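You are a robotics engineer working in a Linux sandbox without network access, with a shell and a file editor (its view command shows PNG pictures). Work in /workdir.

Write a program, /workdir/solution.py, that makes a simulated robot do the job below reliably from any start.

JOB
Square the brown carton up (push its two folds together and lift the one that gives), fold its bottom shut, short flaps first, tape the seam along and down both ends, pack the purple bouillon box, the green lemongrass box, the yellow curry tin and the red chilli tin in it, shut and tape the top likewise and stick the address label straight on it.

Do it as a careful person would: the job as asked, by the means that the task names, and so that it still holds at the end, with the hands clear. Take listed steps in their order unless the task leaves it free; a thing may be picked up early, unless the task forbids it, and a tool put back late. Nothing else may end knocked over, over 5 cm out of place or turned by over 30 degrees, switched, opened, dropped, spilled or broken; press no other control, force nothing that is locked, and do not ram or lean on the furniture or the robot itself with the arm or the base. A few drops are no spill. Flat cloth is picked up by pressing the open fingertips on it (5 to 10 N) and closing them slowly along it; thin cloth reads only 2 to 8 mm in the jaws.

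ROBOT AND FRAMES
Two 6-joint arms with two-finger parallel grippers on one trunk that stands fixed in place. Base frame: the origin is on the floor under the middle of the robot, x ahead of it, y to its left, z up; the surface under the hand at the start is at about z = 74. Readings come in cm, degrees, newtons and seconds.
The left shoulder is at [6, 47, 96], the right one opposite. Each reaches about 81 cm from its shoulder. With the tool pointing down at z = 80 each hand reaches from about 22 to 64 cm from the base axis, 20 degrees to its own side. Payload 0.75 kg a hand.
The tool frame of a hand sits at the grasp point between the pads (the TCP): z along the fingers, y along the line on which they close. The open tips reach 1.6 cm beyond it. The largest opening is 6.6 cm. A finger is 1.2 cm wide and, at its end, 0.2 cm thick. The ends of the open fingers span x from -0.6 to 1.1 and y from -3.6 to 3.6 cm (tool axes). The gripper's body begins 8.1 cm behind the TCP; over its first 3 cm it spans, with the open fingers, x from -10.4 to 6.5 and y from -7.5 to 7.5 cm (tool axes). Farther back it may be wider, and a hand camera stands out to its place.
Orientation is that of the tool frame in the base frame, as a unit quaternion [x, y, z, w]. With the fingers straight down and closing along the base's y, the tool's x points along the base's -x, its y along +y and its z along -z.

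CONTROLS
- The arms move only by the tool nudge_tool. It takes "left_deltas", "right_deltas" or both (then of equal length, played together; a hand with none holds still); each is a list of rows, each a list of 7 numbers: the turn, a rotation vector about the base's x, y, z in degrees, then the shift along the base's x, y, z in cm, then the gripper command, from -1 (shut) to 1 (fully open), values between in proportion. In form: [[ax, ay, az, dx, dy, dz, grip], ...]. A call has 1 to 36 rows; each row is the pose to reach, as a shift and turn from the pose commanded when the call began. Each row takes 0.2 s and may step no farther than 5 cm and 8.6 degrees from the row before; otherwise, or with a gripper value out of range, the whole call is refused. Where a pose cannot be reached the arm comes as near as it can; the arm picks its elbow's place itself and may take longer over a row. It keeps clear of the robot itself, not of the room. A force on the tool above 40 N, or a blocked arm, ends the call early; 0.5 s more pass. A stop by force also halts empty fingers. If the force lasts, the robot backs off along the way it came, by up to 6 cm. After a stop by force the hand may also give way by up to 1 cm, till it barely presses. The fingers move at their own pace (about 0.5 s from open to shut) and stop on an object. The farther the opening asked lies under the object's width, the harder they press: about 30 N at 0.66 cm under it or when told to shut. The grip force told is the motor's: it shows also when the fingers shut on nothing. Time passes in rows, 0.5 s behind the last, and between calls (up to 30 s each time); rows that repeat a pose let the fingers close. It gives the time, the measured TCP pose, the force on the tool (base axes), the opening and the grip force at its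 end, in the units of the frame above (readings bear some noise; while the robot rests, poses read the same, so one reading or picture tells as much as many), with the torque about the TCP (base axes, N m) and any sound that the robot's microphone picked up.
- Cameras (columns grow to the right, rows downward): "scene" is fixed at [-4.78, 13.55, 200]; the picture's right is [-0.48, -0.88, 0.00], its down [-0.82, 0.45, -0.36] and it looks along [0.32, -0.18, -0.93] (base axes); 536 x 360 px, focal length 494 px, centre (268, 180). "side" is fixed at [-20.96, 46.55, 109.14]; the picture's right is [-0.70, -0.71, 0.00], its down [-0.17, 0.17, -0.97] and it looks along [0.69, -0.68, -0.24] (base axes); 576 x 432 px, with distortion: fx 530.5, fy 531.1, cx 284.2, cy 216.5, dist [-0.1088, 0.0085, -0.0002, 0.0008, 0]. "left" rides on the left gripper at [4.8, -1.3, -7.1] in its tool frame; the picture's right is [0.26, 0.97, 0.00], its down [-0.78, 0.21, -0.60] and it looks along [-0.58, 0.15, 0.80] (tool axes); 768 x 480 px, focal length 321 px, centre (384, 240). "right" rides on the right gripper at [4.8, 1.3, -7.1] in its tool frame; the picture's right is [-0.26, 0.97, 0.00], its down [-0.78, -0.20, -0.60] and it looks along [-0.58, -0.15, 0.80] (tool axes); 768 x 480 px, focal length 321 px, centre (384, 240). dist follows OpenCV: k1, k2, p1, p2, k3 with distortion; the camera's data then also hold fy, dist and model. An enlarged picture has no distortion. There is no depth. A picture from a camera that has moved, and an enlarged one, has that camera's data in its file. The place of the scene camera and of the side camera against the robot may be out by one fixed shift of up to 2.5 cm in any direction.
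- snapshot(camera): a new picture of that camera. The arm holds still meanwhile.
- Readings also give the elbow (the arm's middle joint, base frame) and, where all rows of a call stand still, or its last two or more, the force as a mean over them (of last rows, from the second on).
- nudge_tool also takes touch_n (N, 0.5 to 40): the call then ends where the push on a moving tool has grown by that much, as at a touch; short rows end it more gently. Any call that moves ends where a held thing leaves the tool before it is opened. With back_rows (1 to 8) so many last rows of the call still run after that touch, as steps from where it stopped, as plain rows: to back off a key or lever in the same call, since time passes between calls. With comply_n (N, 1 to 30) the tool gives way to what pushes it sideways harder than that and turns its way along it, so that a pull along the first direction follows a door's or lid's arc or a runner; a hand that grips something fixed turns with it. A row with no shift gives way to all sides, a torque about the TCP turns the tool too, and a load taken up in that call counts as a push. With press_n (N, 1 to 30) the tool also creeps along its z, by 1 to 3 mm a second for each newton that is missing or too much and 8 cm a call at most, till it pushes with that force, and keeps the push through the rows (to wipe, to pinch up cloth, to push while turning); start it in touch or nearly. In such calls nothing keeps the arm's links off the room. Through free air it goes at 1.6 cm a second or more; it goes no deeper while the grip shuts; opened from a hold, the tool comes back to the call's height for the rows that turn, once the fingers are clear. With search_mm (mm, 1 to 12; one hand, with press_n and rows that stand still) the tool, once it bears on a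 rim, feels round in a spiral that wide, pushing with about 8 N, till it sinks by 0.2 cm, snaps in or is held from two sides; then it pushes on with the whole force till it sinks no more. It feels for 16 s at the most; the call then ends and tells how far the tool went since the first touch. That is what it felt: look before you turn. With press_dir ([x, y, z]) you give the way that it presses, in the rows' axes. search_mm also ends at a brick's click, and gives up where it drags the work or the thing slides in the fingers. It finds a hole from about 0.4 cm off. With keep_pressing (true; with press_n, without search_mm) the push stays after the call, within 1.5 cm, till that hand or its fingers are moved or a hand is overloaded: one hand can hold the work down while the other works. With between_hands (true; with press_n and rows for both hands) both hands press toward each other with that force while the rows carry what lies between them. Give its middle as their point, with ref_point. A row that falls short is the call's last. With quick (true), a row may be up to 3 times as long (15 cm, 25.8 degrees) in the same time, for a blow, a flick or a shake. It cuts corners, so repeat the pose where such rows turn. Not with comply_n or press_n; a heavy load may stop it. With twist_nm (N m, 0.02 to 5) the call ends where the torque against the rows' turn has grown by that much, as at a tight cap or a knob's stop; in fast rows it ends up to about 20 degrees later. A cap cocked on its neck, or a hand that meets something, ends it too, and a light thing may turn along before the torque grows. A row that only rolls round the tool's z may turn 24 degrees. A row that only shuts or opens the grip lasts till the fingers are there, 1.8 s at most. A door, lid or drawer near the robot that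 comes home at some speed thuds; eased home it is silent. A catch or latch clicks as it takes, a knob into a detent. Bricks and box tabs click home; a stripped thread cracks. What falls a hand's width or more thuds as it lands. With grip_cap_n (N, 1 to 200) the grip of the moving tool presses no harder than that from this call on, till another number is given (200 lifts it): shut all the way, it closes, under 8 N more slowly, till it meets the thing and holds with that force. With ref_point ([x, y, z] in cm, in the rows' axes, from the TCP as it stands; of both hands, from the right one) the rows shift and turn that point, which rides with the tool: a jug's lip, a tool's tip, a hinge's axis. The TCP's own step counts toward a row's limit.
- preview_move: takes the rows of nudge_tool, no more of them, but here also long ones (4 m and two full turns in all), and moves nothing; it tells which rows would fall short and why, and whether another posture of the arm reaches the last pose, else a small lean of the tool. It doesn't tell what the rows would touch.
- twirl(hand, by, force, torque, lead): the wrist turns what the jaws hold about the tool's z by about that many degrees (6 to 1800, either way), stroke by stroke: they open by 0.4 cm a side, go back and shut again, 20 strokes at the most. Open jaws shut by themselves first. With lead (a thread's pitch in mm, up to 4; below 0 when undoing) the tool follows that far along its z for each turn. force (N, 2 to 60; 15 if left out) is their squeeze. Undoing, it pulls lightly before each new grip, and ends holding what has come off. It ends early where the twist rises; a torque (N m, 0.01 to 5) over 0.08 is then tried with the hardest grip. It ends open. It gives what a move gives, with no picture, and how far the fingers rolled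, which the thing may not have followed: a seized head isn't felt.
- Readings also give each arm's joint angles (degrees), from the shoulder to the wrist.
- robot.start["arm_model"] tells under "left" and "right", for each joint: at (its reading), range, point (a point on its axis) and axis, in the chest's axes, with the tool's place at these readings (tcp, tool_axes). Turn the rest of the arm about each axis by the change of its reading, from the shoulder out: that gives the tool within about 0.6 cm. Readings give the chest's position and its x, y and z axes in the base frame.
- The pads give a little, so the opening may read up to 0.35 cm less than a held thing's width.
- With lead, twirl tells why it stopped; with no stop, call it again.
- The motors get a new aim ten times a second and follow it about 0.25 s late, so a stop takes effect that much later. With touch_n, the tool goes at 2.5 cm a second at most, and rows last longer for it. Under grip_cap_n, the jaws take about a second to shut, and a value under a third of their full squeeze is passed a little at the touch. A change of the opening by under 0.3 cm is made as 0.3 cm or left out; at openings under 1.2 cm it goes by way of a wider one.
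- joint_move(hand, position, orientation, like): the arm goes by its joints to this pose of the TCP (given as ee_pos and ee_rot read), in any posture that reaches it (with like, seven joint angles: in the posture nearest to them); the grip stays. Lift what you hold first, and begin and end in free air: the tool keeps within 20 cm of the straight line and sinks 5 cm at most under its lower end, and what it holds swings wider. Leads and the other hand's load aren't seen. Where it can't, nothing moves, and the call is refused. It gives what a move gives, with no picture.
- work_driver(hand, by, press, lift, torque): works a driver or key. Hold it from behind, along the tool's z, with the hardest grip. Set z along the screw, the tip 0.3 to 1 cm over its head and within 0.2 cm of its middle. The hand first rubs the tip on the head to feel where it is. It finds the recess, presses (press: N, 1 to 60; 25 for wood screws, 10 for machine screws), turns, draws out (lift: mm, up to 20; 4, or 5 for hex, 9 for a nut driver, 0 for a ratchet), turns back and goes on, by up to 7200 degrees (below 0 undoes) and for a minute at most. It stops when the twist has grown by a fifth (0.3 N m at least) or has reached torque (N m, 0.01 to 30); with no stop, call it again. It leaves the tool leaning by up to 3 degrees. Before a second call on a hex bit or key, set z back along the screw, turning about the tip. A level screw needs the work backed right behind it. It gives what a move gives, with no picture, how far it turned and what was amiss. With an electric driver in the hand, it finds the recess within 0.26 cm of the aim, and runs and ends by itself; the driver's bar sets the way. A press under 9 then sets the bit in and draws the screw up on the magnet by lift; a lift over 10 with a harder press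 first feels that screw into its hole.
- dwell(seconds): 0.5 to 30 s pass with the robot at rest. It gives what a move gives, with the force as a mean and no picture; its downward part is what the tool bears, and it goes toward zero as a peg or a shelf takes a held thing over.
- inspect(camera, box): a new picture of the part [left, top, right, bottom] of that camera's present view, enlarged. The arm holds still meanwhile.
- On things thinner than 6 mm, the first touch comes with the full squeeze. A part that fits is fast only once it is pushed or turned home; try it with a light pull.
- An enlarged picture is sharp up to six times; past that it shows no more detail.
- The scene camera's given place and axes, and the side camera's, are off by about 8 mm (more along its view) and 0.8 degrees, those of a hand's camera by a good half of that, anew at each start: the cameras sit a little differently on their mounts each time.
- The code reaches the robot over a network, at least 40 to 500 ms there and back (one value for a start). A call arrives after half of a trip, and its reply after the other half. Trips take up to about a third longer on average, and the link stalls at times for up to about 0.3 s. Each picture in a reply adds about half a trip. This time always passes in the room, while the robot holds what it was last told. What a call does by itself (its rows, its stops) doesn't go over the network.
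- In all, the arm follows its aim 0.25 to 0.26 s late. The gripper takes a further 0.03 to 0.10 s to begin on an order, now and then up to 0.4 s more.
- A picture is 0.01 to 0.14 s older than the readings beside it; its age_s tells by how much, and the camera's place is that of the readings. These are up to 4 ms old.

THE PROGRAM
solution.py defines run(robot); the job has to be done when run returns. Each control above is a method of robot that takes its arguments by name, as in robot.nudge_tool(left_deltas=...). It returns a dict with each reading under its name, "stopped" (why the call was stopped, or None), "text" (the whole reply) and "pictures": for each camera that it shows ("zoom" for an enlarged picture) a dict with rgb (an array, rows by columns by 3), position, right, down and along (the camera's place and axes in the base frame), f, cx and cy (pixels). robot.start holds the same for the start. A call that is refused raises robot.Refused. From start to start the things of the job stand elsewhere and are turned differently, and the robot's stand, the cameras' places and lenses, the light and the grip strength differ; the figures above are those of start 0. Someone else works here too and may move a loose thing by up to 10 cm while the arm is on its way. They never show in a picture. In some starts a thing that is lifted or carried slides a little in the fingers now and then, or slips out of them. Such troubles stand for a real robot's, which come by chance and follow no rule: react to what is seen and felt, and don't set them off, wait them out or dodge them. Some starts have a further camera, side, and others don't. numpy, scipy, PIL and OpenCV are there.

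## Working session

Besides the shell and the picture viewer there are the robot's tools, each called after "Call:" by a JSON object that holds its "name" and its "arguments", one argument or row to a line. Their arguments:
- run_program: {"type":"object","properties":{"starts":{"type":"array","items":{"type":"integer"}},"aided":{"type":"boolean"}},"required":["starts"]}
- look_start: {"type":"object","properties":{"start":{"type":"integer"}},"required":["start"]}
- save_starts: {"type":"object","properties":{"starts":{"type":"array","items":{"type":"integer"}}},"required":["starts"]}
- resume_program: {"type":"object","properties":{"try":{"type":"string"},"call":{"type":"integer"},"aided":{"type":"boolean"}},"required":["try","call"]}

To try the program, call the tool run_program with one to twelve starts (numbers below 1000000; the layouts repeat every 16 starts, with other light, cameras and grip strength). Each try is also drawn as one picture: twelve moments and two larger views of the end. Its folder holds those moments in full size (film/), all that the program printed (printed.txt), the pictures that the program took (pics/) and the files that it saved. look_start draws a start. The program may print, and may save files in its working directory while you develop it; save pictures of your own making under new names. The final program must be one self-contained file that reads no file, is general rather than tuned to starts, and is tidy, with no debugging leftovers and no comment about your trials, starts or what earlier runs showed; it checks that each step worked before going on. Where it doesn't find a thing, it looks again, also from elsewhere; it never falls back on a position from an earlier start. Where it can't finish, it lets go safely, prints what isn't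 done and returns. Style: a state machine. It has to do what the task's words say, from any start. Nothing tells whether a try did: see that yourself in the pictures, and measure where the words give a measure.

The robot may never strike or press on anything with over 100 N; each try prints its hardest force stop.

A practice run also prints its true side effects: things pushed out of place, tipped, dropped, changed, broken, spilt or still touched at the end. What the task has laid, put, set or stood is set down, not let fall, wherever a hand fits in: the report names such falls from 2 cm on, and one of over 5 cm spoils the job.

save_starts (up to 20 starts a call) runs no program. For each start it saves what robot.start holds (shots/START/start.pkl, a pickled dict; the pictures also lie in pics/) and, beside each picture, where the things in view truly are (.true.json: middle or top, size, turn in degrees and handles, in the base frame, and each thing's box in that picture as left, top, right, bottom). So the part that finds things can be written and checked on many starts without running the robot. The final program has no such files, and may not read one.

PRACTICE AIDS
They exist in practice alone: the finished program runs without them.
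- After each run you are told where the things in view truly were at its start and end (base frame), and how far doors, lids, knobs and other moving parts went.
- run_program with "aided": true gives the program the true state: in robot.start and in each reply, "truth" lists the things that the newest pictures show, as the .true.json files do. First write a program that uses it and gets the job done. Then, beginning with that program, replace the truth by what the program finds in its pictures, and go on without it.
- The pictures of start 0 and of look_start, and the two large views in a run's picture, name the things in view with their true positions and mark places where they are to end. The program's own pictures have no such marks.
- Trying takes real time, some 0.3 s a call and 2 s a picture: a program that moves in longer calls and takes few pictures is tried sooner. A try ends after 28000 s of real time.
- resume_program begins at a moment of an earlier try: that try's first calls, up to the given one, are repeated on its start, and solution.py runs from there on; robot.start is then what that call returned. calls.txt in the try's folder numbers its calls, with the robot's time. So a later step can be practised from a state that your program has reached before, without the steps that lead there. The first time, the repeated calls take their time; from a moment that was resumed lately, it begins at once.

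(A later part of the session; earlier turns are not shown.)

Call:
{"name": "run_program", "arguments": {
  "starts": [48,49,50,51,53,55,56,58,59,60,61,63],
  "aided": true
}}

```text
start 48: the program ran to its end; ended at 1265 s after 868 calls; force stops 0; side effects: none; picture: runs/105_start48/film.png
truly, at the start (base frame, cm): brown carton middle [40.5, -16.9, 74.2], turned -94.0 degrees; purple bouillon box middle [26.2, 4.3, 75.6], turned 63.0 degrees; brown carton inside top [36.1, -16.6, 81.8], turned -94.0 degrees; green lemongrass box middle [30.8, 15.3, 75.7], turned -166.0 degrees; yellow curry tin middle [44.7, 1.9, 75.9], turned -104.0 degrees; red chilli tin middle [35.7, 1.9, 75.8], turned -130.0 degrees; address label middle [54.2, 8.5, 81.5], turned -88.0 degrees; brown carton back wall middle [39.4, -31.9, 75.1], turned to 178.0 degrees (shut 90.0, open 0.0); brown carton back top flap middle [48.2, -32.6, 75.1], turned to 0.0 degrees (shut 90.0, open 0.0); brown carton back bottom flap middle [30.5, -31.2, 75.1], turned to 0.0 degrees (shut 90.0, open 0.0); brown carton left bottom flap middle [32.4, -12.8, 74.8], turned to 0.0 degrees (shut 90.0, open 0.0); brown carton front top flap middle [49.4, -17.6, 74.2], turned to 0.0 degrees (shut 90.0, open 0.0); brown carton left wall middle [40.8, -13.4, 74.8], turned to 2.0 degrees (shut 90.0, open 0.0); brown carton front bottom flap middle [31.7, -16.2, 74.2], turned to 0.0 degrees (shut 90.0, open 0.0); brown carton left top flap middle [49.3, -14.1, 74.8], turned to 0.0 degrees (shut 90.0, open 0.0); blue toothpick holder middle [26.2, 28.5, 76.9], turned -90.0 degrees
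truly, at the end (base frame, cm): brown carton middle [45.9, -7.2, 79.2], turned -45.0 degrees; purple bouillon box middle [43.3, -9.3, 76.3], turned 143.0 degrees; brown carton inside top [40.5, -12.6, 74.8], turned -45.0 degrees; green lemongrass box middle [37.9, -14.8, 76.4], turned -44.0 degrees; yellow curry tin middle [44.3, -9.4, 79.8], turned 155.0 degrees; red chilli tin middle [38.3, -15.0, 79.9], turned 6.0 degrees; address label middle [54.2, 8.5, 81.5], turned -88.0 degrees; wooden leg middle [36.1, -68.2, 78.0], turned -90.0 degrees; wooden leg middle [36.1, -73.8, 78.0], turned -90.0 degrees; wooden leg middle [36.1, -79.4, 78.0], turned -90.0 degrees; thumb nut middle [29.1, -66.3, 74.6], turned -90.0 degrees; thumb nut middle [29.1, -71.9, 74.6], turned -90.0 degrees; wooden leg middle [36.1, -85.0, 78.0], turned -90.0 degrees; thumb nut middle [29.1, -77.5, 74.6], turned -90.0 degrees; green dip pot middle [26.2, 52.2, 75.8], turned -90.0 degrees; snuffer lid middle [27.1, -85.4, 75.1], turned -90.0 degrees
truly, parts that move: brown carton back wall turns from 90 (shut) to 0 (open) degrees: 178 at the start, 45 to 178 on the way, 92.6 at the end; brown carton back top flap turns from 90 (shut) to 0 (open) degrees: 0 at the start, -53.4 to 90.5 on the way, 53.3 at the end; brown carton back bottom flap turns from 90 (shut) to 0 (open) degrees: 0 at the start, -21.2 to 90.5 on the way, 90 at the end; brown carton left bottom flap turns from 90 (shut) to 0 (open) degrees: 0 at the start, 0 to 156.8 on the way, 89.7 at the end; brown carton front top flap turns from 90 (shut) to 0 (open) degrees: 0 at the start, -53.2 to 90.4 on the way, 53.3 at the end; brown carton left wall turns from 90 (shut) to 0 (open) degrees: 2 at the start, 2 to 135 on the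 way, 87.4 at the end; brown carton front bottom flap turns from 90 (shut) to 0 (open) degrees: 0 at the start, -1.5 to 90.4 on the way, 90 at the end; brown carton left top flap turns from 90 (shut) to 0 (open) degrees: 0 at the start, -0.2 to 157.1 on the way, 93.3 at the end
hang_gun: cannot see how the gun hangs
hang_gun: cannot see how the gun hangs
hang_gun: cannot see how the gun hangs
hang_gun: cannot see how the gun hangs
hang_gun: cannot see how the gun hangs
hang_gun: cannot see how the gun hangs
Not done: tape its top, stick the label on.

start 49: the program ran to its end; ended at 991 s after 691 calls; force stops 0; side effects: none; picture: runs/105_start49/film.png
truly, at the start (base frame, cm): brown carton middle [32.5, -17.5, 74.2], turned -98.0 degrees; purple bouillon box middle [30.4, 2.6, 75.6], turned 13.0 degrees; brown carton inside top [28.1, -16.9, 81.8], turned -98.0 degrees; green lemongrass box middle [33.7, 12.2, 75.7], turned -3.0 degrees; yellow curry tin middle [43.0, 2.7, 75.9], turned -91.0 degrees; red chilli tin middle [45.0, 14.2, 75.8], turned 139.0 degrees; address label middle [57.8, 9.5, 81.5], turned -85.0 degrees; brown carton back top flap middle [39.3, -33.5, 75.1], turned to 0.0 degrees (shut 90.0, open 0.0); brown carton front top flap middle [41.3, -18.7, 74.2], turned to 0.0 degrees (shut 90.0, open 0.0); brown carton left top flap middle [41.4, -15.1, 74.8], turned to 0.0 degrees (shut 90.0, open 0.0); brown carton back wall middle [30.5, -32.3, 75.1], turned to 178.0 degrees (shut 90.0, open 0.0); brown carton left wall middle [33.0, -14.0, 74.8], turned to 2.0 degrees (shut 90.0, open 0.0); leaflet middle [72.1, -23.3, 87.3], turned -95.0 degrees; brown carton left bottom flap middle [24.6, -12.8, 74.8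], turned to 0.0 degrees (shut 90.0, open 0.0); blue toothpick holder middle [26.2, 28.5, 76.9], turned -90.0 degrees; brown carton back bottom flap middle [21.7, -31.1, 75.1], turned to 0.0 degrees (shut 90.0, open 0.0)
truly, at the end (base frame, cm): brown carton middle [47.0, -8.3, 79.2], turned -46.0 degrees; purple bouillon box middle [44.7, -11.1, 76.3], turned 127.0 degrees; brown carton inside top [41.5, -13.7, 74.8], turned -46.0 degrees; green lemongrass box middle [39.4, -16.3, 76.4], turned -45.0 degrees; yellow curry tin middle [44.1, -10.9, 79.8], turned 83.0 degrees; red chilli tin middle [39.5, -16.0, 79.9], turned -147.0 degrees; address label middle [44.6, -11.5, 84.6], turned -137.0 degrees; wooden leg middle [36.1, -68.2, 78.0], turned -90.0 degrees; wooden leg middle [36.1, -73.8, 78.0], turned -90.0 degrees; wooden leg middle [36.1, -79.4, 78.0], turned -90.0 degrees; thumb nut middle [29.1, -66.3, 74.6], turned -90.0 degrees; thumb nut middle [29.1, -71.9, 74.6], turned -90.0 degrees; wooden leg middle [36.1, -85.0, 78.0], turned -90.0 degrees; thumb nut middle [29.1, -77.5, 74.6], turned -90.0 degrees; green dip pot middle [26.2, 52.2, 75.8], turned -90.0 degrees; steel drip dish middle [49.6, -68.5, 75.0], turned -90.0 degrees
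truly, parts that move: brown carton back top flap turns from 90 (shut) to 0 (open) degrees: 0 at the start, -53.4 to 90.4 on the way, 90.3 at the end; brown carton front top flap turns from 90 (shut) to 0 (open) degrees: 0 at the start, -54.5 to 90.4 on the way, 90.4 at the end; brown carton left top flap turns from 90 (shut) to 0 (open) degrees: 0 at the start, 0 to 152.7 on the way, 91.4 at the end; brown carton back wall turns from 90 (shut) to 0 (open) degrees: 178 at the start, 45 to 178 on the way, 92.5 at the end; brown carton left wall turns from 90 (shut) to 0 (open) degrees: 2 at the start, 2 to 135 on the way, 87.5 at the end; brown carton left bottom flap turns from 90 (shut) to 0 (open) degrees: 0 at the start, 0 to 151.3 on the way, 89.7 at the end; brown carton back bottom flap turns from 90 (shut) to 0 (open) degrees: 0 at the start, -27.1 to 90.5 on the way, 90 at the end; brown carton front bottom flap turns from 90 (shut) to 0 (open) degrees: 0 at the start, -1.5 to 90.4 on the way, 90 at the end
The carton is packed, taped and labelled.

start 50: the program ran to its end; ended at 1371 s after 959 calls; force stops 1, the hardest at 46 N; side effects: kit gun is still touched; picture: runs/105_start50/film.png
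truly, at the start (base frame, cm): brown carton middle [41.9, -12.8, 74.2], turned -96.0 degrees; purple bouillon box middle [27.1, 11.5, 75.6], turned -2.0 degrees; brown carton inside top [37.4, -12.4, 81.8], turned -96.0 degrees; green lemongrass box middle [29.8, 23.0, 75.7], turned 155.0 degrees; yellow curry tin middle [44.5, 10.6, 75.9], turned -79.0 degrees; red chilli tin middle [46.4, 19.6, 75.8], turned -160.0 degrees; address label middle [55.1, 8.5, 81.5], turned -84.0 degrees; brown carton left bottom flap middle [33.8, -8.4, 74.8], turned to 0.0 degrees (shut 90.0, open 0.0); brown carton front bottom flap middle [33.1, -11.9, 74.2], turned to 0.0 degrees (shut 90.0, open 0.0); brown carton left wall middle [42.3, -9.4, 74.8], turned to 2.0 degrees (shut 90.0, open 0.0); brown carton back bottom flap middle [31.4, -26.8, 75.1], turned to 0.0 degrees (shut 90.0, open 0.0); brown carton left top flap middle [50.7, -10.3, 74.8], turned to 0.0 degrees (shut 90.0, open 0.0); brown carton back wall middle [40.2, -27.7, 75.1], turned to 178.0 degrees (shut 90.0, open 0.0); brown carton front top flap middle [50.7, -13.8, 74.2], turned to 0.0 degrees (shut 90.0, open 0.0); brown carton back top flap middle [49.0, -28.7, 75.1], turned to 0.0 degrees (shut 90.0, open 0.0); blue toothpick holder middle [26.2, 33.5, 76.9], turned -90.0 degrees
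truly, at the end (base frame, cm): brown carton middle [50.3, -10.2, 79.2], turned -46.0 degrees; purple bouillon box middle [47.5, -12.8, 76.3], turned 129.0 degrees; brown carton inside top [44.8, -15.5, 74.8], turned -46.0 degrees; green lemongrass box middle [42.7, -18.2, 76.4], turned 133.0 degrees; yellow curry tin middle [48.4, -12.1, 79.8], turned 168.0 degrees; red chilli tin middle [42.5, -17.6, 79.9], turned -85.0 degrees; address label middle [55.1, 8.4, 81.5], turned -83.0 degrees; red tape gun middle [48.2, -19.0, 100.2], turned -54.0 degrees; brown carton left top flap middle [40.0, -10.3, 83.6], turned to 94.7 degrees (shut 90.0, open 0.0); brown carton front top flap middle [47.6, -12.8, 84.3], turned to 90.4 degrees (shut 90.0, open 0.0); brown carton left wall middle [37.3, -7.7, 79.2], turned to 87.4 degrees (shut 90.0, open 0.0); brown carton back top flap middle [42.5, -18.7, 84.3], turned to 90.5 degrees (shut 90.0, open 0.0); brown carton left bottom flap middle [40.0, -10.3, 74.5], turned to 89.7 degrees (shut 90.0, open 0.0); brown carton right top flap middle [50.0, -21.2, 83.4], turned to 97.4 degrees (shut 90.0, open 0.0); brown carton front bottom flap middle [47.6, -12.8, 74.2], turned to 90.0 degrees (shut 90.0, open 0.0); brown carton back wall middle [39.7, -21.3, 79.2], turned to 92.6 degrees (shut 90.0, open 0.0)
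truly, parts that move: brown carton left bottom flap turns from 90 (shut) to 0 (open) degrees: 0 at the start, 0 to 153.8 on the way, 89.7 at the end; brown carton front bottom flap turns from 90 (shut) to 0 (open) degrees: 0 at the start, -1.5 to 90.4 on the way, 90 at the end; brown carton left wall turns from 90 (shut) to 0 (open) degrees: 2 at the start, 2 to 135 on the way, 87.4 at the end; brown carton back bottom flap turns from 90 (shut) to 0 (open) degrees: 0 at the start, -30 to 90.5 on the way, 90 at the end; brown carton left top flap turns from 90 (shut) to 0 (open) degrees: 0 at the start, 0 to 159.2 on the way, 94.7 at the end; brown carton back wall turns from 90 (shut) to 0 (open) degrees: 178 at the start, 45 to 178 on the way, 92.6 at the end; brown carton front top flap turns from 90 (shut) to 0 (open) degrees: 0 at the start, -52.6 to 90.4 on the way, 90.4 at the end; brown carton back top flap turns from 90 (shut) to 0 (open) degrees: 0 at the start, -53.9 to 90.5 on the way, 90.5 at the end
short_flaps: a short flap does not stay down
short_flaps: a short flap does not stay down
short_flaps: a short flap does not stay down
short_flaps: stopped in row 17 (right hand): the force on the tool passed its limit at 46 N (the readings are from after the stop); the commanded pose is now the measured one
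short_flaps: a short flap does not stay down
tape: the blade did not cut the tape
tape: out of the left arm's reach
tape: out of the left arm's reach
tape out of the left arm's reach

start 51: the program ran to its end; ended at 2275 s after 1075 calls; force stops 0; side effects: none; picture: runs/105_start51/film.png
truly, at the start (base frame, cm): brown carton middle [37.2, -6.6, 74.2], turned -88.0 degrees; purple bouillon box middle [46.4, 21.8, 75.6], turned 165.0 degrees; brown carton inside top [32.7, -6.7, 81.8], turned -88.0 degrees; green lemongrass box middle [31.7, 21.8, 75.7], turned -159.0 degrees; yellow curry tin middle [35.4, 10.9, 75.9], turned 41.0 degrees; red chilli tin middle [56.0, -1.8, 75.8], turned 156.0 degrees; address label middle [58.0, 18.8, 81.5], turned -80.0 degrees; blue toothpick holder middle [26.2, 38.5, 76.9], turned -90.0 degrees; black pepper shaker middle [33.4, 41.5, 76.8], turned -90.0 degrees; brown carton left bottom flap middle [28.6, -3.3, 74.8], turned to 0.0 degrees (shut 90.0, open 0.0); brown carton front bottom flap middle [28.3, -6.8, 74.2], turned to 0.0 degrees (shut 90.0, open 0.0); brown carton back bottom flap middle [28.8, -21.8, 75.1], turned to 0.0 degrees (shut 90.0, open 0.0); label feeder middle [60.5, 19.2, 77.7], turned -80.0 degrees; brown carton left wall middle [37.1, -3.0, 74.8], turned to 2.0 degrees (shut 90.0, open 0.0); brown carton back wall middle [37.7, -21.5, 75.1], turned to 178.0 degrees (shut 90.0, open 0.0); small sherry glass middle [26.2, 45.5, 76.8], turned -90.0 degrees
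truly, at the end (base frame, cm): brown carton middle [48.7, -9.7, 79.2], turned -42.0 degrees; purple bouillon box middle [46.2, -13.4, 76.3], turned -43.0 degrees; brown carton inside top [43.6, -15.4, 74.8], turned -42.0 degrees; green lemongrass box middle [41.7, -18.6, 76.4], turned -42.0 degrees; yellow curry tin middle [46.5, -12.3, 79.8], turned 121.0 degrees; red chilli tin middle [42.3, -18.8, 79.9], turned 94.0 degrees; address label middle [58.0, 18.8, 81.5], turned -80.0 degrees; wooden leg middle [36.1, -69.4, 78.0], turned -90.0 degrees; wooden leg middle [36.1, -63.8, 78.0], turned -90.0 degrees; wooden leg middle [36.1, -75.0, 78.0], turned -90.0 degrees; wooden leg middle [36.1, -58.2, 78.0], turned -90.0 degrees; thumb nut middle [29.1, -67.5, 74.6], turned -90.0 degrees; green dip pot middle [26.2, 62.2, 75.8], turned -90.0 degrees; thumb nut middle [29.1, -61.9, 74.6], turned -90.0 degrees; snuffer lid middle [27.1, -75.4, 75.1], turned -90.0 degrees; broth cup lid middle [33.4, 58.0, 75.4], turned -90.0 degrees
truly, parts that move: brown carton left bottom flap turns from 90 (shut) to 0 (open) degrees: 0 at the start, 0 to 155 on the way, 89.7 at the end; brown carton front bottom flap turns from 90 (shut) to 0 (open) degrees: 0 at the start, -1.3 to 90.4 on the way, 90 at the end; brown carton back bottom flap turns from 90 (shut) to 0 (open) degrees: 0 at the start, -30.4 to 90.5 on the way, 90 at the end; brown carton left wall turns from 90 (shut) to 0 (open) degrees: 2 at the start, 2 to 135 on the way, 87.7 at the end; brown carton back wall turns from 90 (shut) to 0 (open) degrees: 178 at the start, 45 to 178 on the way, 92.3 at the end; brown carton left top flap turns from 90 (shut) to 0 (open) degrees: 0 at the start, 0 to 150.5 on the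 way, 90 at the end; brown carton front top flap turns from 90 (shut) to 0 (open) degrees: 0 at the start, -52.7 to 90.4 on the way, 90.3 at the end; brown carton back top flap turns from 90 (shut) to 0 (open) degrees: 0 at the start, -52.3 to 90.4 on the way, 90.2 at the end
check_tape: the tape does not cover the seam and both ends
check_tape: the tape does not cover the seam and both ends
check_tape: the tape does not cover the seam and both ends
check_tape: the tape does not cover the seam and both ends
check_tape: the tape does not cover the seam and both ends
check_tape: the tape does not cover the seam and both ends
Not done: tape its top, stick the label on.

start 53: the program ran to its end; ended at 1342 s after 828 calls; force stops 0; side effects: none; picture: runs/105_start53/film.png
truly, at the start (base frame, cm): brown carton middle [37.3, -12.5, 74.2], turned -80.0 degrees; purple bouillon box middle [39.0, 12.4, 75.6], turned 7.0 degrees; brown carton inside top [32.9, -13.3, 81.8], turned -80.0 degrees; green lemongrass box middle [26.5, 11.8, 75.7], turned 120.0 degrees; yellow curry tin middle [43.1, 4.2, 75.9], turned -90.0 degrees; red chilli tin middle [56.9, -12.1, 75.8], turned -135.0 degrees; address label middle [57.0, 12.3, 81.5], turned -114.0 degrees; brown carton left bottom flap middle [28.3, -10.5, 74.8], turned to 0.0 degrees (shut 90.0, open 0.0); brown carton front bottom flap middle [28.5, -14.1, 74.2], turned to 0.0 degrees (shut 90.0, open 0.0); brown carton left wall middle [36.7, -9.1, 74.8], turned to 2.0 degrees (shut 90.0, open 0.0); brown carton back bottom flap middle [31.2, -28.8, 75.1], turned to 0.0 degrees (shut 90.0, open 0.0); brown carton left top flap middle [45.0, -7.6, 74.8], turned to 0.0 degrees (shut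 90.0, open 0.0); brown carton back wall middle [39.9, -27.3, 75.1], turned to 178.0 degrees (shut 90.0, open 0.0); blue toothpick holder middle [26.2, 28.5, 76.9], turned -90.0 degrees; black pepper shaker middle [33.4, 31.5, 76.8], turned -90.0 degrees; brown carton front top flap middle [46.0, -11.0, 74.2], turned to 0.0 degrees (shut 90.0, open 0.0)
truly, at the end (base frame, cm): brown carton middle [47.2, -7.3, 79.2], turned -43.0 degrees; purple bouillon box middle [44.9, -10.0, 76.3], turned 140.0 degrees; brown carton inside top [41.9, -12.9, 74.8], turned -43.0 degrees; green lemongrass box middle [40.3, -16.0, 76.4], turned 137.0 degrees; yellow curry tin middle [44.9, -9.9, 79.8], turned 48.0 degrees; red chilli tin middle [39.4, -15.9, 79.9], turned 143.0 degrees; address label middle [44.9, -11.3, 84.5], turned -133.0 degrees; wooden leg middle [36.1, -68.2, 78.0], turned -90.0 degrees; wooden leg middle [36.1, -73.8, 78.0], turned -90.0 degrees; wooden leg middle [36.1, -79.4, 78.0], turned -90.0 degrees; thumb nut middle [29.1, -66.3, 74.6], turned -90.0 degrees; thumb nut middle [29.1, -71.9, 74.6], turned -90.0 degrees; wooden leg middle [36.1, -85.0, 78.0], turned -90.0 degrees; thumb nut middle [29.1, -77.5, 74.6], turned -90.0 degrees; steel drip dish middle [49.6, -68.5, 75.0], turned -90.0 degrees; snuffer lid middle [27.1, -85.4, 75.1], turned -90.0 degrees
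truly, parts that move: brown carton left bottom flap turns from 90 (shut) to 0 (open) degrees: 0 at the start, 0 to 151.4 on the way, 89.7 at the end; brown carton front bottom flap turns from 90 (shut) to 0 (open) degrees: 0 at the start, -1.4 to 90.4 on the way, 90 at the end; brown carton left wall turns from 90 (shut) to 0 (open) degrees: 2 at the start, 2 to 135 on the way, 87.5 at the end; brown carton back bottom flap turns from 90 (shut) to 0 (open) degrees: 0 at the start, -32 to 90.4 on the way, 90 at the end; brown carton left top flap turns from 90 (shut) to 0 (open) degrees: 0 at the start, 0 to 148.2 on the way, 90.5 at the end; brown carton back wall turns from 90 (shut) to 0 (open) degrees: 178 at the start, 45 to 178 on the way, 92.5 at the end; brown carton front top flap turns from 90 (shut) to 0 (open) degrees: 0 at the start, -52 to 90.4 on the way, 90.3 at the end; brown carton back top flap turns from 90 (shut) to 0 (open) degrees: 0 at the start, -54 to 90.4 on the way, 90.3 at the end
check_tape: the tape does not cover the seam and both ends
The carton is packed, taped and labelled.

start 55: the program ran to its end; ended at 336 s after 280 calls; force stops 0; side effects: none; picture: runs/105_start55/film.png
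truly, at the start (base frame, cm): brown carton middle [49.2, -17.8, 74.2], turned -107.0 degrees; purple bouillon box middle [26.9, -7.8, 75.6], turned 107.0 degrees; brown carton inside top [45.0, -16.5, 81.8], turned -107.0 degrees; green lemongrass box middle [26.4, 12.0, 75.7], turned -57.0 degrees; yellow curry tin middle [42.3, 2.2, 75.9], turned -106.0 degrees; red chilli tin middle [44.3, 13.0, 75.8], turned 22.0 degrees; address label middle [55.7, 8.0, 81.5], turned -66.0 degrees; brown carton back bottom flap middle [36.3, -29.5, 75.1], turned to 0.0 degrees (shut 90.0, open 0.0); brown carton front bottom flap middle [40.8, -15.1, 74.2], turned to 0.0 degrees (shut 90.0, open 0.0); brown carton left bottom flap middle [42.2, -11.9, 74.8], turned to 0.0 degrees (shut 90.0, open 0.0); brown carton back wall middle [44.8, -32.1, 75.1], turned to 178.0 degrees (shut 90.0, open 0.0); brown carton left wall middle [50.3, -14.4, 74.8], turned to 2.0 degrees (shut 90.0, open 0.0); brown carton back top flap middle [53.3, -34.7, 75.1], turned to 0.0 degrees (shut 90.0, open 0.0); brown carton front top flap middle [57.7, -20.4, 74.2], turned to 0.0 degrees (shut 90.0, open 0.0); brown carton left top flap middle [58.4, -17.0, 74.8], turned to 0.0 degrees (shut 90.0, open 0.0); blue toothpick holder middle [26.2, 28.5, 76.9], turned -90.0 degrees
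truly, at the end (base frame, cm): brown carton middle [51.8, -15.2, 74.2], turned -109.0 degrees; purple bouillon box middle [27.4, -0.3, 75.6], turned -150.0 degrees; brown carton inside top [47.6, -13.7, 81.8], turned -109.0 degrees; green lemongrass box middle [26.4, 12.0, 75.7], turned -57.0 degrees; yellow curry tin middle [43.5, 4.3, 75.9], turned -30.0 degrees; red chilli tin middle [44.3, 13.0, 75.8], turned 22.0 degrees; address label middle [55.7, 8.0, 81.5], turned -66.0 degrees; wooden leg middle [36.1, -68.2, 78.0], turned -90.0 degrees; wooden leg middle [36.1, -73.8, 78.0], turned -90.0 degrees; wooden leg middle [36.1, -79.4, 78.0], turned -90.0 degrees; thumb nut middle [29.1, -66.3, 74.6], turned -90.0 degrees; thumb nut middle [29.1, -71.9, 74.6], turned -90.0 degrees; wooden leg middle [36.1, -85.0, 78.0], turned -90.0 degrees; thumb nut middle [29.1, -77.5, 74.6], turned -90.0 degrees; snuffer lid middle [27.1, -85.4, 75.1], turned -90.0 degrees; green dip pot middle [26.2, 52.2, 75.8], turned -90.0 degrees
truly, parts that move: brown carton back bottom flap turns from 90 (shut) to 0 (open) degrees: 0 at the start, 0 to 0 on the way, 0 at the end; brown carton front bottom flap turns from 90 (shut) to 0 (open) degrees: 0 at the start, 0 to 0 on the way, 0 at the end; brown carton left bottom flap turns from 90 (shut) to 0 (open) degrees: 0 at the start, 0 to 0 on the way, 0 at the end; brown carton back wall turns from 90 (shut) to 0 (open) degrees: 178 at the start, 178 to 178 on the way, 178 at the end; brown carton left wall turns from 90 (shut) to 0 (open) degrees: 2 at the start, 2 to 2 on the way, 2 at the end; brown carton back top flap turns from 90 (shut) to 0 (open) degrees: 0 at the start, 0 to 0 on the way, 0 at the end; brown carton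 front top flap turns from 90 (shut) to 0 (open) degrees: 0 at the start, 0 to 0 on the way, 0 at the end; brown carton left top flap turns from 90 (shut) to 0 (open) degrees: 0 at the start, 0 to 0 on the way, 0 at the end
stand_up: no place to hold the carton down
stand_up: no place to hold the carton down
stand_up: no place to hold the carton down
stand_up: no place to hold the carton down
stand_up: no place to hold the carton down
stand_up: no place to hold the carton down
Not done: square the carton, fold its bottom, tape its bottom, pack the goods, fold its top, tape its top, stick the label on.

start 56: the program ran to its end; ended at 1101 s after 693 calls; force stops 0; side effects: none; picture: runs/105_start56/film.png
truly, at the start (base frame, cm): brown carton middle [43.1, -2.4, 74.2], turned -76.0 degrees; purple bouillon box middle [36.5, 14.4, 75.6], turned 177.0 degrees; brown carton inside top [38.8, -3.4, 81.8], turned -76.0 degrees; green lemongrass box middle [39.8, 23.9, 75.7], turned 159.0 degrees; yellow curry tin middle [52.4, 16.5, 75.9], turned -108.0 degrees; red chilli tin middle [52.5, 27.2, 75.8], turned 156.0 degrees; address label middle [62.8, 21.6, 81.5], turned -105.0 degrees; brown carton front bottom flap middle [34.5, -4.5, 74.2], turned to 0.0 degrees (shut 90.0, open 0.0); brown carton left bottom flap middle [34.1, -1.0, 74.8], turned to 0.0 degrees (shut 90.0, open 0.0); brown carton back bottom flap middle [38.0, -19.0, 75.1], turned to 0.0 degrees (shut 90.0, open 0.0); brown carton left wall middle [42.3, 1.0, 74.8], turned to 2.0 degrees (shut 90.0, open 0.0); brown carton back wall middle [46.6, -17.0, 75.1], turned to 178.0 degrees (shut 90.0, open 0.0); brown carton right bottom flap middle [39.2, -22.4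, 74.4], turned to -0.0 degrees (shut 90.0, open 0.0); brown carton right wall middle [47.5, -20.4, 74.4], turned to 2.0 degrees (shut 90.0, open 0.0); brown carton left top flap middle [50.6, 3.0, 74.8], turned to 0.0 degrees (shut 90.0, open 0.0); brown carton front top flap middle [51.8, -0.3, 74.2], turned to 0.0 degrees (shut 90.0, open 0.0)
truly, at the end (base frame, cm): brown carton middle [47.5, -8.7, 79.2], turned -42.0 degrees; purple bouillon box middle [45.1, -12.3, 76.3], turned -40.0 degrees; brown carton inside top [42.4, -14.4, 74.8], turned -42.0 degrees; green lemongrass box middle [40.5, -17.0, 76.4], turned 140.0 degrees; yellow curry tin middle [45.1, -11.4, 79.8], turned -26.0 degrees; red chilli tin middle [40.3, -17.7, 79.9], turned -113.0 degrees; address label middle [44.9, -12.5, 84.5], turned -131.0 degrees; green dip pot middle [36.2, 67.2, 75.8], turned -90.0 degrees; yellow dip pot middle [36.2, 58.5, 75.8], turned -90.0 degrees; brass flame cover middle [38.1, -78.8, 74.9], turned -90.0 degrees; broth cup lid middle [43.4, 63.0, 75.4], turned -90.0 degrees; white salt shaker middle [43.4, 54.0, 76.8], turned -90.0 degrees; thumb nut middle [39.1, -56.9, 74.6], turned -90.0 degrees; small sherry glass middle [36.2, 50.5, 76.8], turned -90.0 degrees; wooden leg middle [46.1, -53.2, 78.0], turned -90.0 degrees; thumb nut middle [39.1, -51.3, 74.6], turned -90.0 degrees
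truly, parts that move: brown carton front bottom flap turns from 90 (shut) to 0 (open) degrees: 0 at the start, -1.9 to 90.4 on the way, 90 at the end; brown carton left bottom flap turns from 90 (shut) to 0 (open) degrees: 0 at the start, 0 to 153.6 on the way, 89.7 at the end; brown carton back bottom flap turns from 90 (shut) to 0 (open) degrees: 0 at the start, -25.1 to 90.5 on the way, 90 at the end; brown carton left wall turns from 90 (shut) to 0 (open) degrees: 2 at the start, 2 to 135 on the way, 87.5 at the end; brown carton back wall turns from 90 (shut) to 0 (open) degrees: 178 at the start, 45 to 178 on the way, 92.5 at the end; brown carton right bottom flap turns from 90 (shut) to 0 (open) degrees: -0 at the start, -0.9 to 158 on the way, 89.7 at the end; brown carton right wall turns from 90 (shut) to 0 (open) degrees: 2 at the start, 2 to 88.9 on the way, 87.5 at the end; brown carton left top flap turns from 90 (shut) to 0 (open) degrees: 0 at the start, 0 to 150.7 on the way, 90.1 at the end
pack: stopped in row 4 (right hand): the held thing left the tool; the commanded pose is now the measured one
while letting go: lost the red chilli tin
The carton is packed, taped and labelled.

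start 58: the program ran to its end; ended at 1070 s after 713 calls; force stops 0; side effects: none; picture: runs/105_start58/film.png
truly, at the start (base frame, cm): purple bouillon box middle [28.0, 6.3, 75.6], turned -37.0 degrees; brown carton inside top [28.8, -19.2, 81.8], turned -61.0 degrees; green lemongrass box middle [30.4, 16.5, 75.7], turned 3.0 degrees; yellow curry tin middle [50.6, 1.6, 75.9], turned 10.0 degrees; red chilli tin middle [39.7, 4.4, 75.8], turned 39.0 degrees; address label middle [57.0, 13.5, 81.5], turned -88.0 degrees; brown carton back wall middle [39.9, -30.2, 75.1], turned to 178.0 degrees (shut 90.0, open 0.0); brown carton back top flap middle [47.7, -25.9, 75.1], turned to 0.0 degrees (shut 90.0, open 0.0); brown carton right wall middle [41.6, -33.3, 74.4], turned to 2.0 degrees (shut 90.0, open 0.0); brown carton back bottom flap middle [32.1, -34.4, 75.1], turned to 0.0 degrees (shut 90.0, open 0.0); green dip pot middle [26.2, 52.2, 75.8], turned -90.0 degrees; brown carton right bottom flap middle [34.1, -37.3, 74.4], turned to -0.0 degrees (shut 90.0, open 0.0); broth cup lid middle [33.4, 48.0, 75.4], turned -90.0 degrees; brown carton left wall middle [31.0, -13.9, 74.8], turned to 2.0 degrees (shut 90.0, open 0.0); brown carton front top flap middle [40.5, -12.8, 74.2], turned to 0.0 degrees (shut 90.0, open 0.0); brown carton front bottom flap middle [24.9, -21.3, 74.2], turned to 0.0 degrees (shut 90.0, open 0.0)
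truly, at the end (base frame, cm): brown carton middle [47.7, -8.1, 79.2], turned -46.0 degrees; purple bouillon box middle [46.0, -11.1, 76.3], turned 128.0 degrees; brown carton inside top [42.1, -13.5, 74.8], turned -46.0 degrees; green lemongrass box middle [40.5, -16.6, 76.4], turned -47.0 degrees; yellow curry tin middle [46.4, -11.1, 79.8], turned -85.0 degrees; red chilli tin middle [40.2, -16.2, 79.9], turned 154.0 degrees; address label middle [44.5, -11.6, 84.5], turned -136.0 degrees; wooden leg middle [36.1, -68.2, 78.0], turned -90.0 degrees; wooden leg middle [36.1, -79.4, 78.0], turned -90.0 degrees; thumb nut middle [29.1, -66.3, 74.6], turned -90.0 degrees; wooden leg middle [36.1, -85.0, 78.0], turned -90.0 degrees; green dip pot middle [26.2, 52.2, 75.8], turned -90.0 degrees; red tape gun middle [40.6, -51.4, 76.9], turned 9.0 degrees; snuffer lid middle [27.1, -85.4, 75.1], turned -90.0 degrees; steel drip dish middle [49.6, -68.5, 75.0], turned -90.0 degrees; broth cup lid middle [33.4, 48.0, 75.4], turned -90.0 degrees
truly, parts that move: brown carton back wall turns from 90 (shut) to 0 (open) degrees: 178 at the start, 45 to 178 on the way, 92.5 at the end; brown carton back top flap turns from 90 (shut) to 0 (open) degrees: 0 at the start, -53.9 to 90.3 on the way, 90.2 at the end; brown carton right wall turns from 90 (shut) to 0 (open) degrees: 2 at the start, 2 to 89.4 on the way, 87.5 at the end; brown carton back bottom flap turns from 90 (shut) to 0 (open) degrees: 0 at the start, -27 to 90.4 on the way, 90 at the end; brown carton right bottom flap turns from 90 (shut) to 0 (open) degrees: -0 at the start, -0.3 to 157.3 on the way, 89.7 at the end; brown carton left wall turns from 90 (shut) to 0 (open) degrees: 2 at the start, 2 to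 135 on the way, 87.5 at the end; brown carton front top flap turns from 90 (shut) to 0 (open) degrees: 0 at the start, -53 to 90.4 on the way, 90.4 at the end; brown carton front bottom flap turns from 90 (shut) to 0 (open) degrees: 0 at the start, -1.5 to 90.3 on the way, 90 at the end
The carton is packed, taped and labelled.

start 59: the program ran to its end; ended at 1195 s after 777 calls; force stops 0; side effects: none; picture: runs/105_start59/film.png
truly, at the start (base frame, cm): brown carton middle [36.9, -10.5, 74.2], turned -75.0 degrees; purple bouillon box middle [36.1, 9.2, 75.6], turned -2.0 degrees; brown carton inside top [32.6, -11.6, 81.8], turned -75.0 degrees; green lemongrass box middle [32.8, 19.5, 75.7], turned -74.0 degrees; yellow curry tin middle [52.4, 10.1, 75.9], turned -25.0 degrees; red chilli tin middle [51.6, 21.8, 75.8], turned 17.0 degrees; address label middle [63.4, 15.3, 81.5], turned -101.0 degrees; blue toothpick holder middle [31.2, 33.5, 76.9], turned -90.0 degrees; black pepper shaker middle [38.4, 36.5, 76.8], turned -90.0 degrees; brown carton left wall middle [36.0, -7.1, 74.8], turned to 2.0 degrees (shut 90.0, open 0.0); brown carton left bottom flap middle [27.8, -9.2, 74.8], turned to 0.0 degrees (shut 90.0, open 0.0); brown carton front bottom flap middle [28.3, -12.7, 74.2], turned to 0.0 degrees (shut 90.0, open 0.0); brown carton left top flap middle [44.2, -4.9, 74.8], turned to 0.0 degrees (shut 90.0, open 0.0); small sherry glass middle [31.2, 40.5, 76.8], turned -90.0 degrees; brown carton back wall middle [40.7, -25.0, 75.1], turned to 178.0 degrees (shut 90.0, open 0.0); brown carton back bottom flap middle [32.1, -27.2, 75.1], turned to 0.0 degrees (shut 90.0, open 0.0)
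truly, at the end (base frame, cm): brown carton middle [46.7, -7.5, 79.2], turned -46.0 degrees; purple bouillon box middle [44.3, -10.4, 76.3], turned -50.0 degrees; brown carton inside top [41.2, -12.9, 74.8], turned -46.0 degrees; green lemongrass box middle [39.1, -15.5, 76.4], turned 135.0 degrees; yellow curry tin middle [44.6, -9.4, 79.8], turned 62.0 degrees; red chilli tin middle [39.4, -15.5, 79.9], turned -92.0 degrees; address label middle [43.7, -11.2, 84.5], turned -136.0 degrees; wooden leg middle [41.1, -68.8, 78.0], turned -90.0 degrees; wooden leg middle [41.1, -74.4, 78.0], turned -90.0 degrees; wooden leg middle [41.1, -63.2, 78.0], turned -90.0 degrees; wooden leg middle [41.1, -80.0, 78.0], turned -90.0 degrees; thumb nut middle [34.1, -66.9, 74.6], turned -90.0 degrees; thumb nut middle [34.1, -72.5, 74.6], turned -90.0 degrees; thumb nut middle [34.1, -61.3, 74.6], turned -90.0 degrees; green dip pot middle [31.2, 57.2, 75.8], turned -90.0 degrees; snuffer lid middle [32.1, -80.4, 75.1], turned -90.0 degrees
truly, parts that move: brown carton left wall turns from 90 (shut) to 0 (open) degrees: 2 at the start, 2 to 135 on the way, 87.5 at the end; brown carton left bottom flap turns from 90 (shut) to 0 (open) degrees: 0 at the start, 0 to 152.6 on the way, 89.7 at the end; brown carton front bottom flap turns from 90 (shut) to 0 (open) degrees: 0 at the start, -1.3 to 90.4 on the way, 90 at the end; brown carton left top flap turns from 90 (shut) to 0 (open) degrees: 0 at the start, 0 to 155.2 on the way, 92.2 at the end; brown carton back wall turns from 90 (shut) to 0 (open) degrees: 178 at the start, 45 to 178 on the way, 92.5 at the end; brown carton back bottom flap turns from 90 (shut) to 0 (open) degrees: 0 at the start, -27.1 to 90.5 on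 the way, 90 at the end; brown carton front top flap turns from 90 (shut) to 0 (open) degrees: 0 at the start, -53.8 to 90.4 on the way, 90.4 at the end; brown carton right bottom flap turns from 90 (shut) to 0 (open) degrees: -0 at the start, -0.5 to 159.9 on the way, 89.7 at the end
short_flaps: a short flap does not stay down
pack: stopped in row 4 (left hand): the held thing left the tool; the commanded pose is now the measured one
while letting go: lost the yellow curry tin
pack: the yellow curry tin is not where it was
The carton is packed, taped and labelled.

start 60: the program ran to its end; ended at 1339 s after 917 calls; force stops 0; side effects: none; picture: runs/105_start60/film.png
truly, at the start (base frame, cm): brown carton middle [44.7, -16.9, 74.2], turned -100.0 degrees; purple bouillon box middle [27.9, 3.5, 75.6], turned -11.0 degrees; brown carton inside top [40.3, -16.2, 81.8], turned -100.0 degrees; green lemongrass box middle [28.2, 14.9, 75.7], turned -58.0 degrees; yellow curry tin middle [42.8, 3.0, 75.9], turned -108.0 degrees; red chilli tin middle [41.8, 12.6, 75.8], turned 168.0 degrees; address label middle [52.9, 11.5, 81.5], turned -93.0 degrees; brown carton back wall middle [42.2, -31.7, 75.1], turned to 178.0 degrees (shut 90.0, open 0.0); brown carton back bottom flap middle [33.4, -30.2, 75.1], turned to 0.0 degrees (shut 90.0, open 0.0); brown carton front bottom flap middle [35.9, -15.5, 74.2], turned to 0.0 degrees (shut 90.0, open 0.0); brown carton left wall middle [45.2, -13.5, 74.8], turned to 2.0 degrees (shut 90.0, open 0.0); brown carton left bottom flap middle [36.9, -12.1, 74.8], turned to 0.0 degrees (shut 90.0, open 0.0); brown carton back top flap middle [50.9, -33.2, 75.1], turned to 0.0 degrees (shut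 90.0, open 0.0); brown carton front top flap middle [53.4, -18.4, 74.2], turned to 0.0 degrees (shut 90.0, open 0.0); brown carton left top flap middle [53.6, -14.9, 74.8], turned to 0.0 degrees (shut 90.0, open 0.0); blue toothpick holder middle [26.2, 28.5, 76.9], turned -90.0 degrees
truly, at the end (base frame, cm): brown carton middle [46.0, -7.9, 79.2], turned -42.0 degrees; purple bouillon box middle [44.2, -10.6, 76.3], turned -48.0 degrees; brown carton inside top [40.9, -13.6, 74.8], turned -42.0 degrees; green lemongrass box middle [38.7, -15.9, 76.4], turned 140.0 degrees; yellow curry tin middle [43.6, -9.9, 79.8], turned 39.0 degrees; red chilli tin middle [38.9, -16.2, 79.9], turned 67.0 degrees; address label middle [44.2, -11.6, 84.5], turned -132.0 degrees; wooden leg middle [36.1, -68.2, 78.0], turned -90.0 degrees; wooden leg middle [36.1, -73.8, 78.0], turned -90.0 degrees; wooden leg middle [36.1, -79.4, 78.0], turned -90.0 degrees; thumb nut middle [29.1, -66.3, 74.6], turned -90.0 degrees; thumb nut middle [29.1, -71.9, 74.6], turned -90.0 degrees; wooden leg middle [36.1, -85.0, 78.0], turned -90.0 degrees; thumb nut middle [29.1, -77.5, 74.6], turned -90.0 degrees; green dip pot middle [26.2, 52.2, 75.8], turned -90.0 degrees; snuffer lid middle [27.1, -85.4, 75.1], turned -90.0 degrees
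truly, parts that move: brown carton back wall turns from 90 (shut) to 0 (open) degrees: 178 at the start, 45 to 178 on the way, 92.5 at the end; brown carton back bottom flap turns from 90 (shut) to 0 (open) degrees: 0 at the start, -22.6 to 90.5 on the way, 90 at the end; brown carton front bottom flap turns from 90 (shut) to 0 (open) degrees: 0 at the start, -1.1 to 90.4 on the way, 90 at the end; brown carton left wall turns from 90 (shut) to 0 (open) degrees: 2 at the start, 2 to 135 on the way, 87.5 at the end; brown carton left bottom flap turns from 90 (shut) to 0 (open) degrees: 0 at the start, 0 to 154.6 on the way, 89.7 at the end; brown carton back top flap turns from 90 (shut) to 0 (open) degrees: 0 at the start, -53.7 to 90.5 on the way, 90.4 at the end; brown carton front top flap turns from 90 (shut) to 0 (open) degrees: 0 at the start, -52.9 to 90.4 on the way, 90.4 at the end; brown carton left top flap turns from 90 (shut) to 0 (open) degrees: 0 at the start, 0 to 155.6 on the way, 92.5 at the end
check_tape: the tape does not cover the seam and both ends
pack: stopped in row 4 (left hand): the held thing left the tool; the commanded pose is now the measured one
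while letting go: lost the yellow curry tin
pack: the yellow curry tin is not where it was
check_tape: the tape does not cover the seam and both ends
The carton is packed, taped and labelled.

start 61: the program ran to its end; ended at 1054 s after 593 calls; force stops 1, the hardest at 41 N; side effects: st leg tipped; st leg tipped; st leg tipped; st leg tipped; st leg was pushed out of place; st nut was pushed out of place; picture: runs/105_start61/film.png
truly, at the start (base frame, cm): brown carton middle [42.7, -23.6, 74.2], turned -82.0 degrees; purple bouillon box middle [33.8, -0.9, 75.6], turned 157.0 degrees; brown carton inside top [38.3, -24.2, 81.8], turned -82.0 degrees; green lemongrass box middle [32.9, 10.7, 75.7], turned -48.0 degrees; yellow curry tin middle [44.5, -6.1, 75.9], turned -116.0 degrees; red chilli tin middle [52.9, 10.4, 75.8], turned -53.0 degrees; address label middle [61.4, 6.8, 81.5], turned -93.0 degrees; blue toothpick holder middle [31.2, 23.5, 76.9], turned -90.0 degrees; brown carton back wall middle [44.9, -38.4, 75.1], turned to 178.0 degrees (shut 90.0, open 0.0); brown carton back bottom flap middle [36.1, -39.7, 75.1], turned to 0.0 degrees (shut 90.0, open 0.0); brown carton front bottom flap middle [33.9, -24.9, 74.2], turned to 0.0 degrees (shut 90.0, open 0.0); brown carton left wall middle [42.2, -20.1, 74.8], turned to 2.0 degrees (shut 90.0, open 0.0); brown carton left bottom flap middle [33.8, -21.4, 74.8], turned to 0.0 degrees (shut 90.0, open 0.0); black pepper shaker middle [38.4, 26.5, 76.8], turned -90.0 degrees; brown carton right bottom flap middle [37.0, -43.1, 74.4], turned to -0.0 degrees (shut 90.0, open 0.0); brown carton back top flap middle [53.7, -37.1, 75.1], turned to 0.0 degrees (shut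 90.0, open 0.0)
truly, at the end (base frame, cm): brown carton middle [37.0, -19.8, 86.6], turned -41.0 degrees; purple bouillon box middle [43.6, 7.2, 75.6], turned 90.0 degrees; brown carton inside top [42.0, -14.0, 91.1], turned -41.0 degrees; green lemongrass box middle [32.9, 10.7, 75.7], turned -48.0 degrees; yellow curry tin middle [30.1, 1.2, 75.9], turned -116.0 degrees; red chilli tin middle [52.9, 10.4, 75.8], turned -53.0 degrees; address label middle [61.4, 6.8, 81.5], turned -93.0 degrees; brown carton left bottom flap middle [36.6, -9.5, 91.1], turned to 92.5 degrees (shut 90.0, open 0.0); brown carton front bottom flap middle [39.5, -16.9, 91.7], turned to 90.4 degrees (shut 90.0, open 0.0); brown carton left wall middle [33.8, -6.9, 86.6], turned to 87.4 degrees (shut 90.0, open 0.0); brown carton back bottom flap middle [45.0, -11.5, 91.6], turned to 90.5 degrees (shut 90.0, open 0.0); brown carton back wall middle [47.5, -8.6, 86.6], turned to 92.6 degrees (shut 90.0, open 0.0); brown carton right bottom flap middle [48.0, -18.9, 90.9], turned to 96.2 degrees (shut 90.0, open 0.0); brown carton left top flap middle [33.8, -7.0, 78.1], turned to 1.2 degrees (shut 90.0, open 0.0); brown carton front top flap middle [37.0, -19.8, 77.8], turned to 0.4 degrees (shut 90.0, open 0.0); brown carton back top flap middle [47.2, -9.0, 77.8], turned to 7.3 degrees (shut 90.0, open 0.0)
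truly, parts that move: brown carton back wall turns from 90 (shut) to 0 (open) degrees: 178 at the start, 45 to 178 on the way, 92.6 at the end; brown carton back bottom flap turns from 90 (shut) to 0 (open) degrees: 0 at the start, -16.8 to 90.5 on the way, 90.5 at the end; brown carton front bottom flap turns from 90 (shut) to 0 (open) degrees: 0 at the start, -3 to 90.4 on the way, 90.4 at the end; brown carton left wall turns from 90 (shut) to 0 (open) degrees: 2 at the start, 2 to 135 on the way, 87.4 at the end; brown carton left bottom flap turns from 90 (shut) to 0 (open) degrees: 0 at the start, 0 to 154.1 on the way, 92.5 at the end; brown carton right bottom flap turns from 90 (shut) to 0 (open) degrees: -0 at the start, -1 to 158.9 on the way, 96.2 at the end; brown carton back top flap turns from 90 (shut) to 0 (open) degrees: 0 at the start, 0 to 13.1 on the way, 7.3 at the end; brown carton front top flap turns from 90 (shut) to 0 (open) degrees: 0 at the start, -2.9 to 9.7 on the way, 0.4 at the end
stand_up: stopped in row 2 (right hand): the force on the tool passed its limit at 41 N (the readings are from after the stop); the commanded pose is now the measured one
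stand_up: the back flap is not between the fingers
short_flaps: a short flap does not stay down
check_tape: the tape does not cover the seam and both ends
fetch_gun: stopped in row 31 (right hand): the held thing left the tool; the commanded pose is now the measured one
while letting go: the gun has slipped from the hand
fetch_gun: did not find the tape gun
fetch_gun: did not find the tape gun
fetch_gun: did not find the tape gun
fetch_gun did not find the tape gun

start 63: the program ran to its end; ended at 1236 s after 663 calls; force stops 0; side effects: none; picture: runs/105_start63/film.png
truly, at the start (base frame, cm): brown carton middle [45.5, -8.9, 74.2], turned -102.0 degrees; purple bouillon box middle [31.0, 7.4, 75.6], turned 2.0 degrees; brown carton inside top [41.2, -8.0, 81.8], turned -102.0 degrees; green lemongrass box middle [35.3, 17.6, 75.7], turned 170.0 degrees; yellow curry tin middle [47.6, 11.3, 75.9], turned 104.0 degrees; red chilli tin middle [47.9, 21.3, 75.8], turned 159.0 degrees; address label middle [58.3, 16.7, 81.5], turned -80.0 degrees; brown carton front bottom flap middle [36.8, -7.2, 74.2], turned to 0.0 degrees (shut 90.0, open 0.0); brown carton back bottom flap middle [33.8, -21.8, 75.1], turned to 0.0 degrees (shut 90.0, open 0.0); brown carton left bottom flap middle [37.9, -3.8, 74.8], turned to 0.0 degrees (shut 90.0, open 0.0); black pepper shaker middle [33.4, 36.5, 76.8], turned -90.0 degrees; blue toothpick holder middle [26.2, 33.5, 76.9], turned -90.0 degrees; brown carton right bottom flap middle [33.5, -25.4, 74.4], turned to -0.0 degrees (shut 90.0, open 0.0); brown carton back wall middle [42.5, -23.6, 75.1], turned to 178.0 degrees (shut 90.0, open 0.0); brown carton left wall middle [46.2, -5.5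, 74.8], turned to 2.0 degrees (shut 90.0, open 0.0); brown carton right wall middle [41.8, -27.1, 74.4], turned to 2.0 degrees (shut 90.0, open 0.0)
truly, at the end (base frame, cm): brown carton middle [47.2, -7.9, 79.2], turned -45.0 degrees; purple bouillon box middle [45.0, -11.4, 76.3], turned -50.0 degrees; brown carton inside top [41.8, -13.3, 74.8], turned -45.0 degrees; green lemongrass box middle [39.9, -16.3, 76.4], turned 137.0 degrees; yellow curry tin middle [44.7, -11.3, 79.8], turned -1.0 degrees; red chilli tin middle [39.8, -16.1, 79.9], turned -121.0 degrees; address label middle [44.5, -11.7, 84.5], turned -135.0 degrees; wooden leg middle [36.1, -68.8, 78.0], turned -90.0 degrees; wooden leg middle [36.1, -74.4, 78.0], turned -90.0 degrees; wooden leg middle [36.1, -63.2, 78.0], turned -90.0 degrees; wooden leg middle [36.1, -80.0, 78.0], turned -90.0 degrees; thumb nut middle [29.1, -66.9, 74.6], turned -90.0 degrees; thumb nut middle [29.1, -72.5, 74.6], turned -90.0 degrees; thumb nut middle [29.1, -61.3, 74.6], turned -90.0 degrees; green dip pot middle [26.2, 57.2, 75.8], turned -90.0 degrees; broth cup lid middle [33.4, 53.0, 75.4], turned -90.0 degrees
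truly, parts that move: brown carton front bottom flap turns from 90 (shut) to 0 (open) degrees: 0 at the start, -1.1 to 90.3 on the way, 90 at the end; brown carton back bottom flap turns from 90 (shut) to 0 (open) degrees: 0 at the start, -26.7 to 90.4 on the way, 90 at the end; brown carton left bottom flap turns from 90 (shut) to 0 (open) degrees: 0 at the start, 0 to 151.5 on the way, 89.7 at the end; brown carton right bottom flap turns from 90 (shut) to 0 (open) degrees: -0 at the start, -0.1 to 152.9 on the way, 89.7 at the end; brown carton back wall turns from 90 (shut) to 0 (open) degrees: 178 at the start, 45 to 178 on the way, 92.5 at the end; brown carton left wall turns from 90 (shut) to 0 (open) degrees: 2 at the start, 2 to 135 on the way, 87.5 at the end; brown carton right wall turns from 90 (shut) to 0 (open) degrees: 2 at the start, 2 to 135 on the way, 87.5 at the end; brown carton left top flap turns from 90 (shut) to 0 (open) degrees: 0 at the start, -0.2 to 156.1 on the way, 93.3 at the end
The carton is packed, taped and labelled.
```

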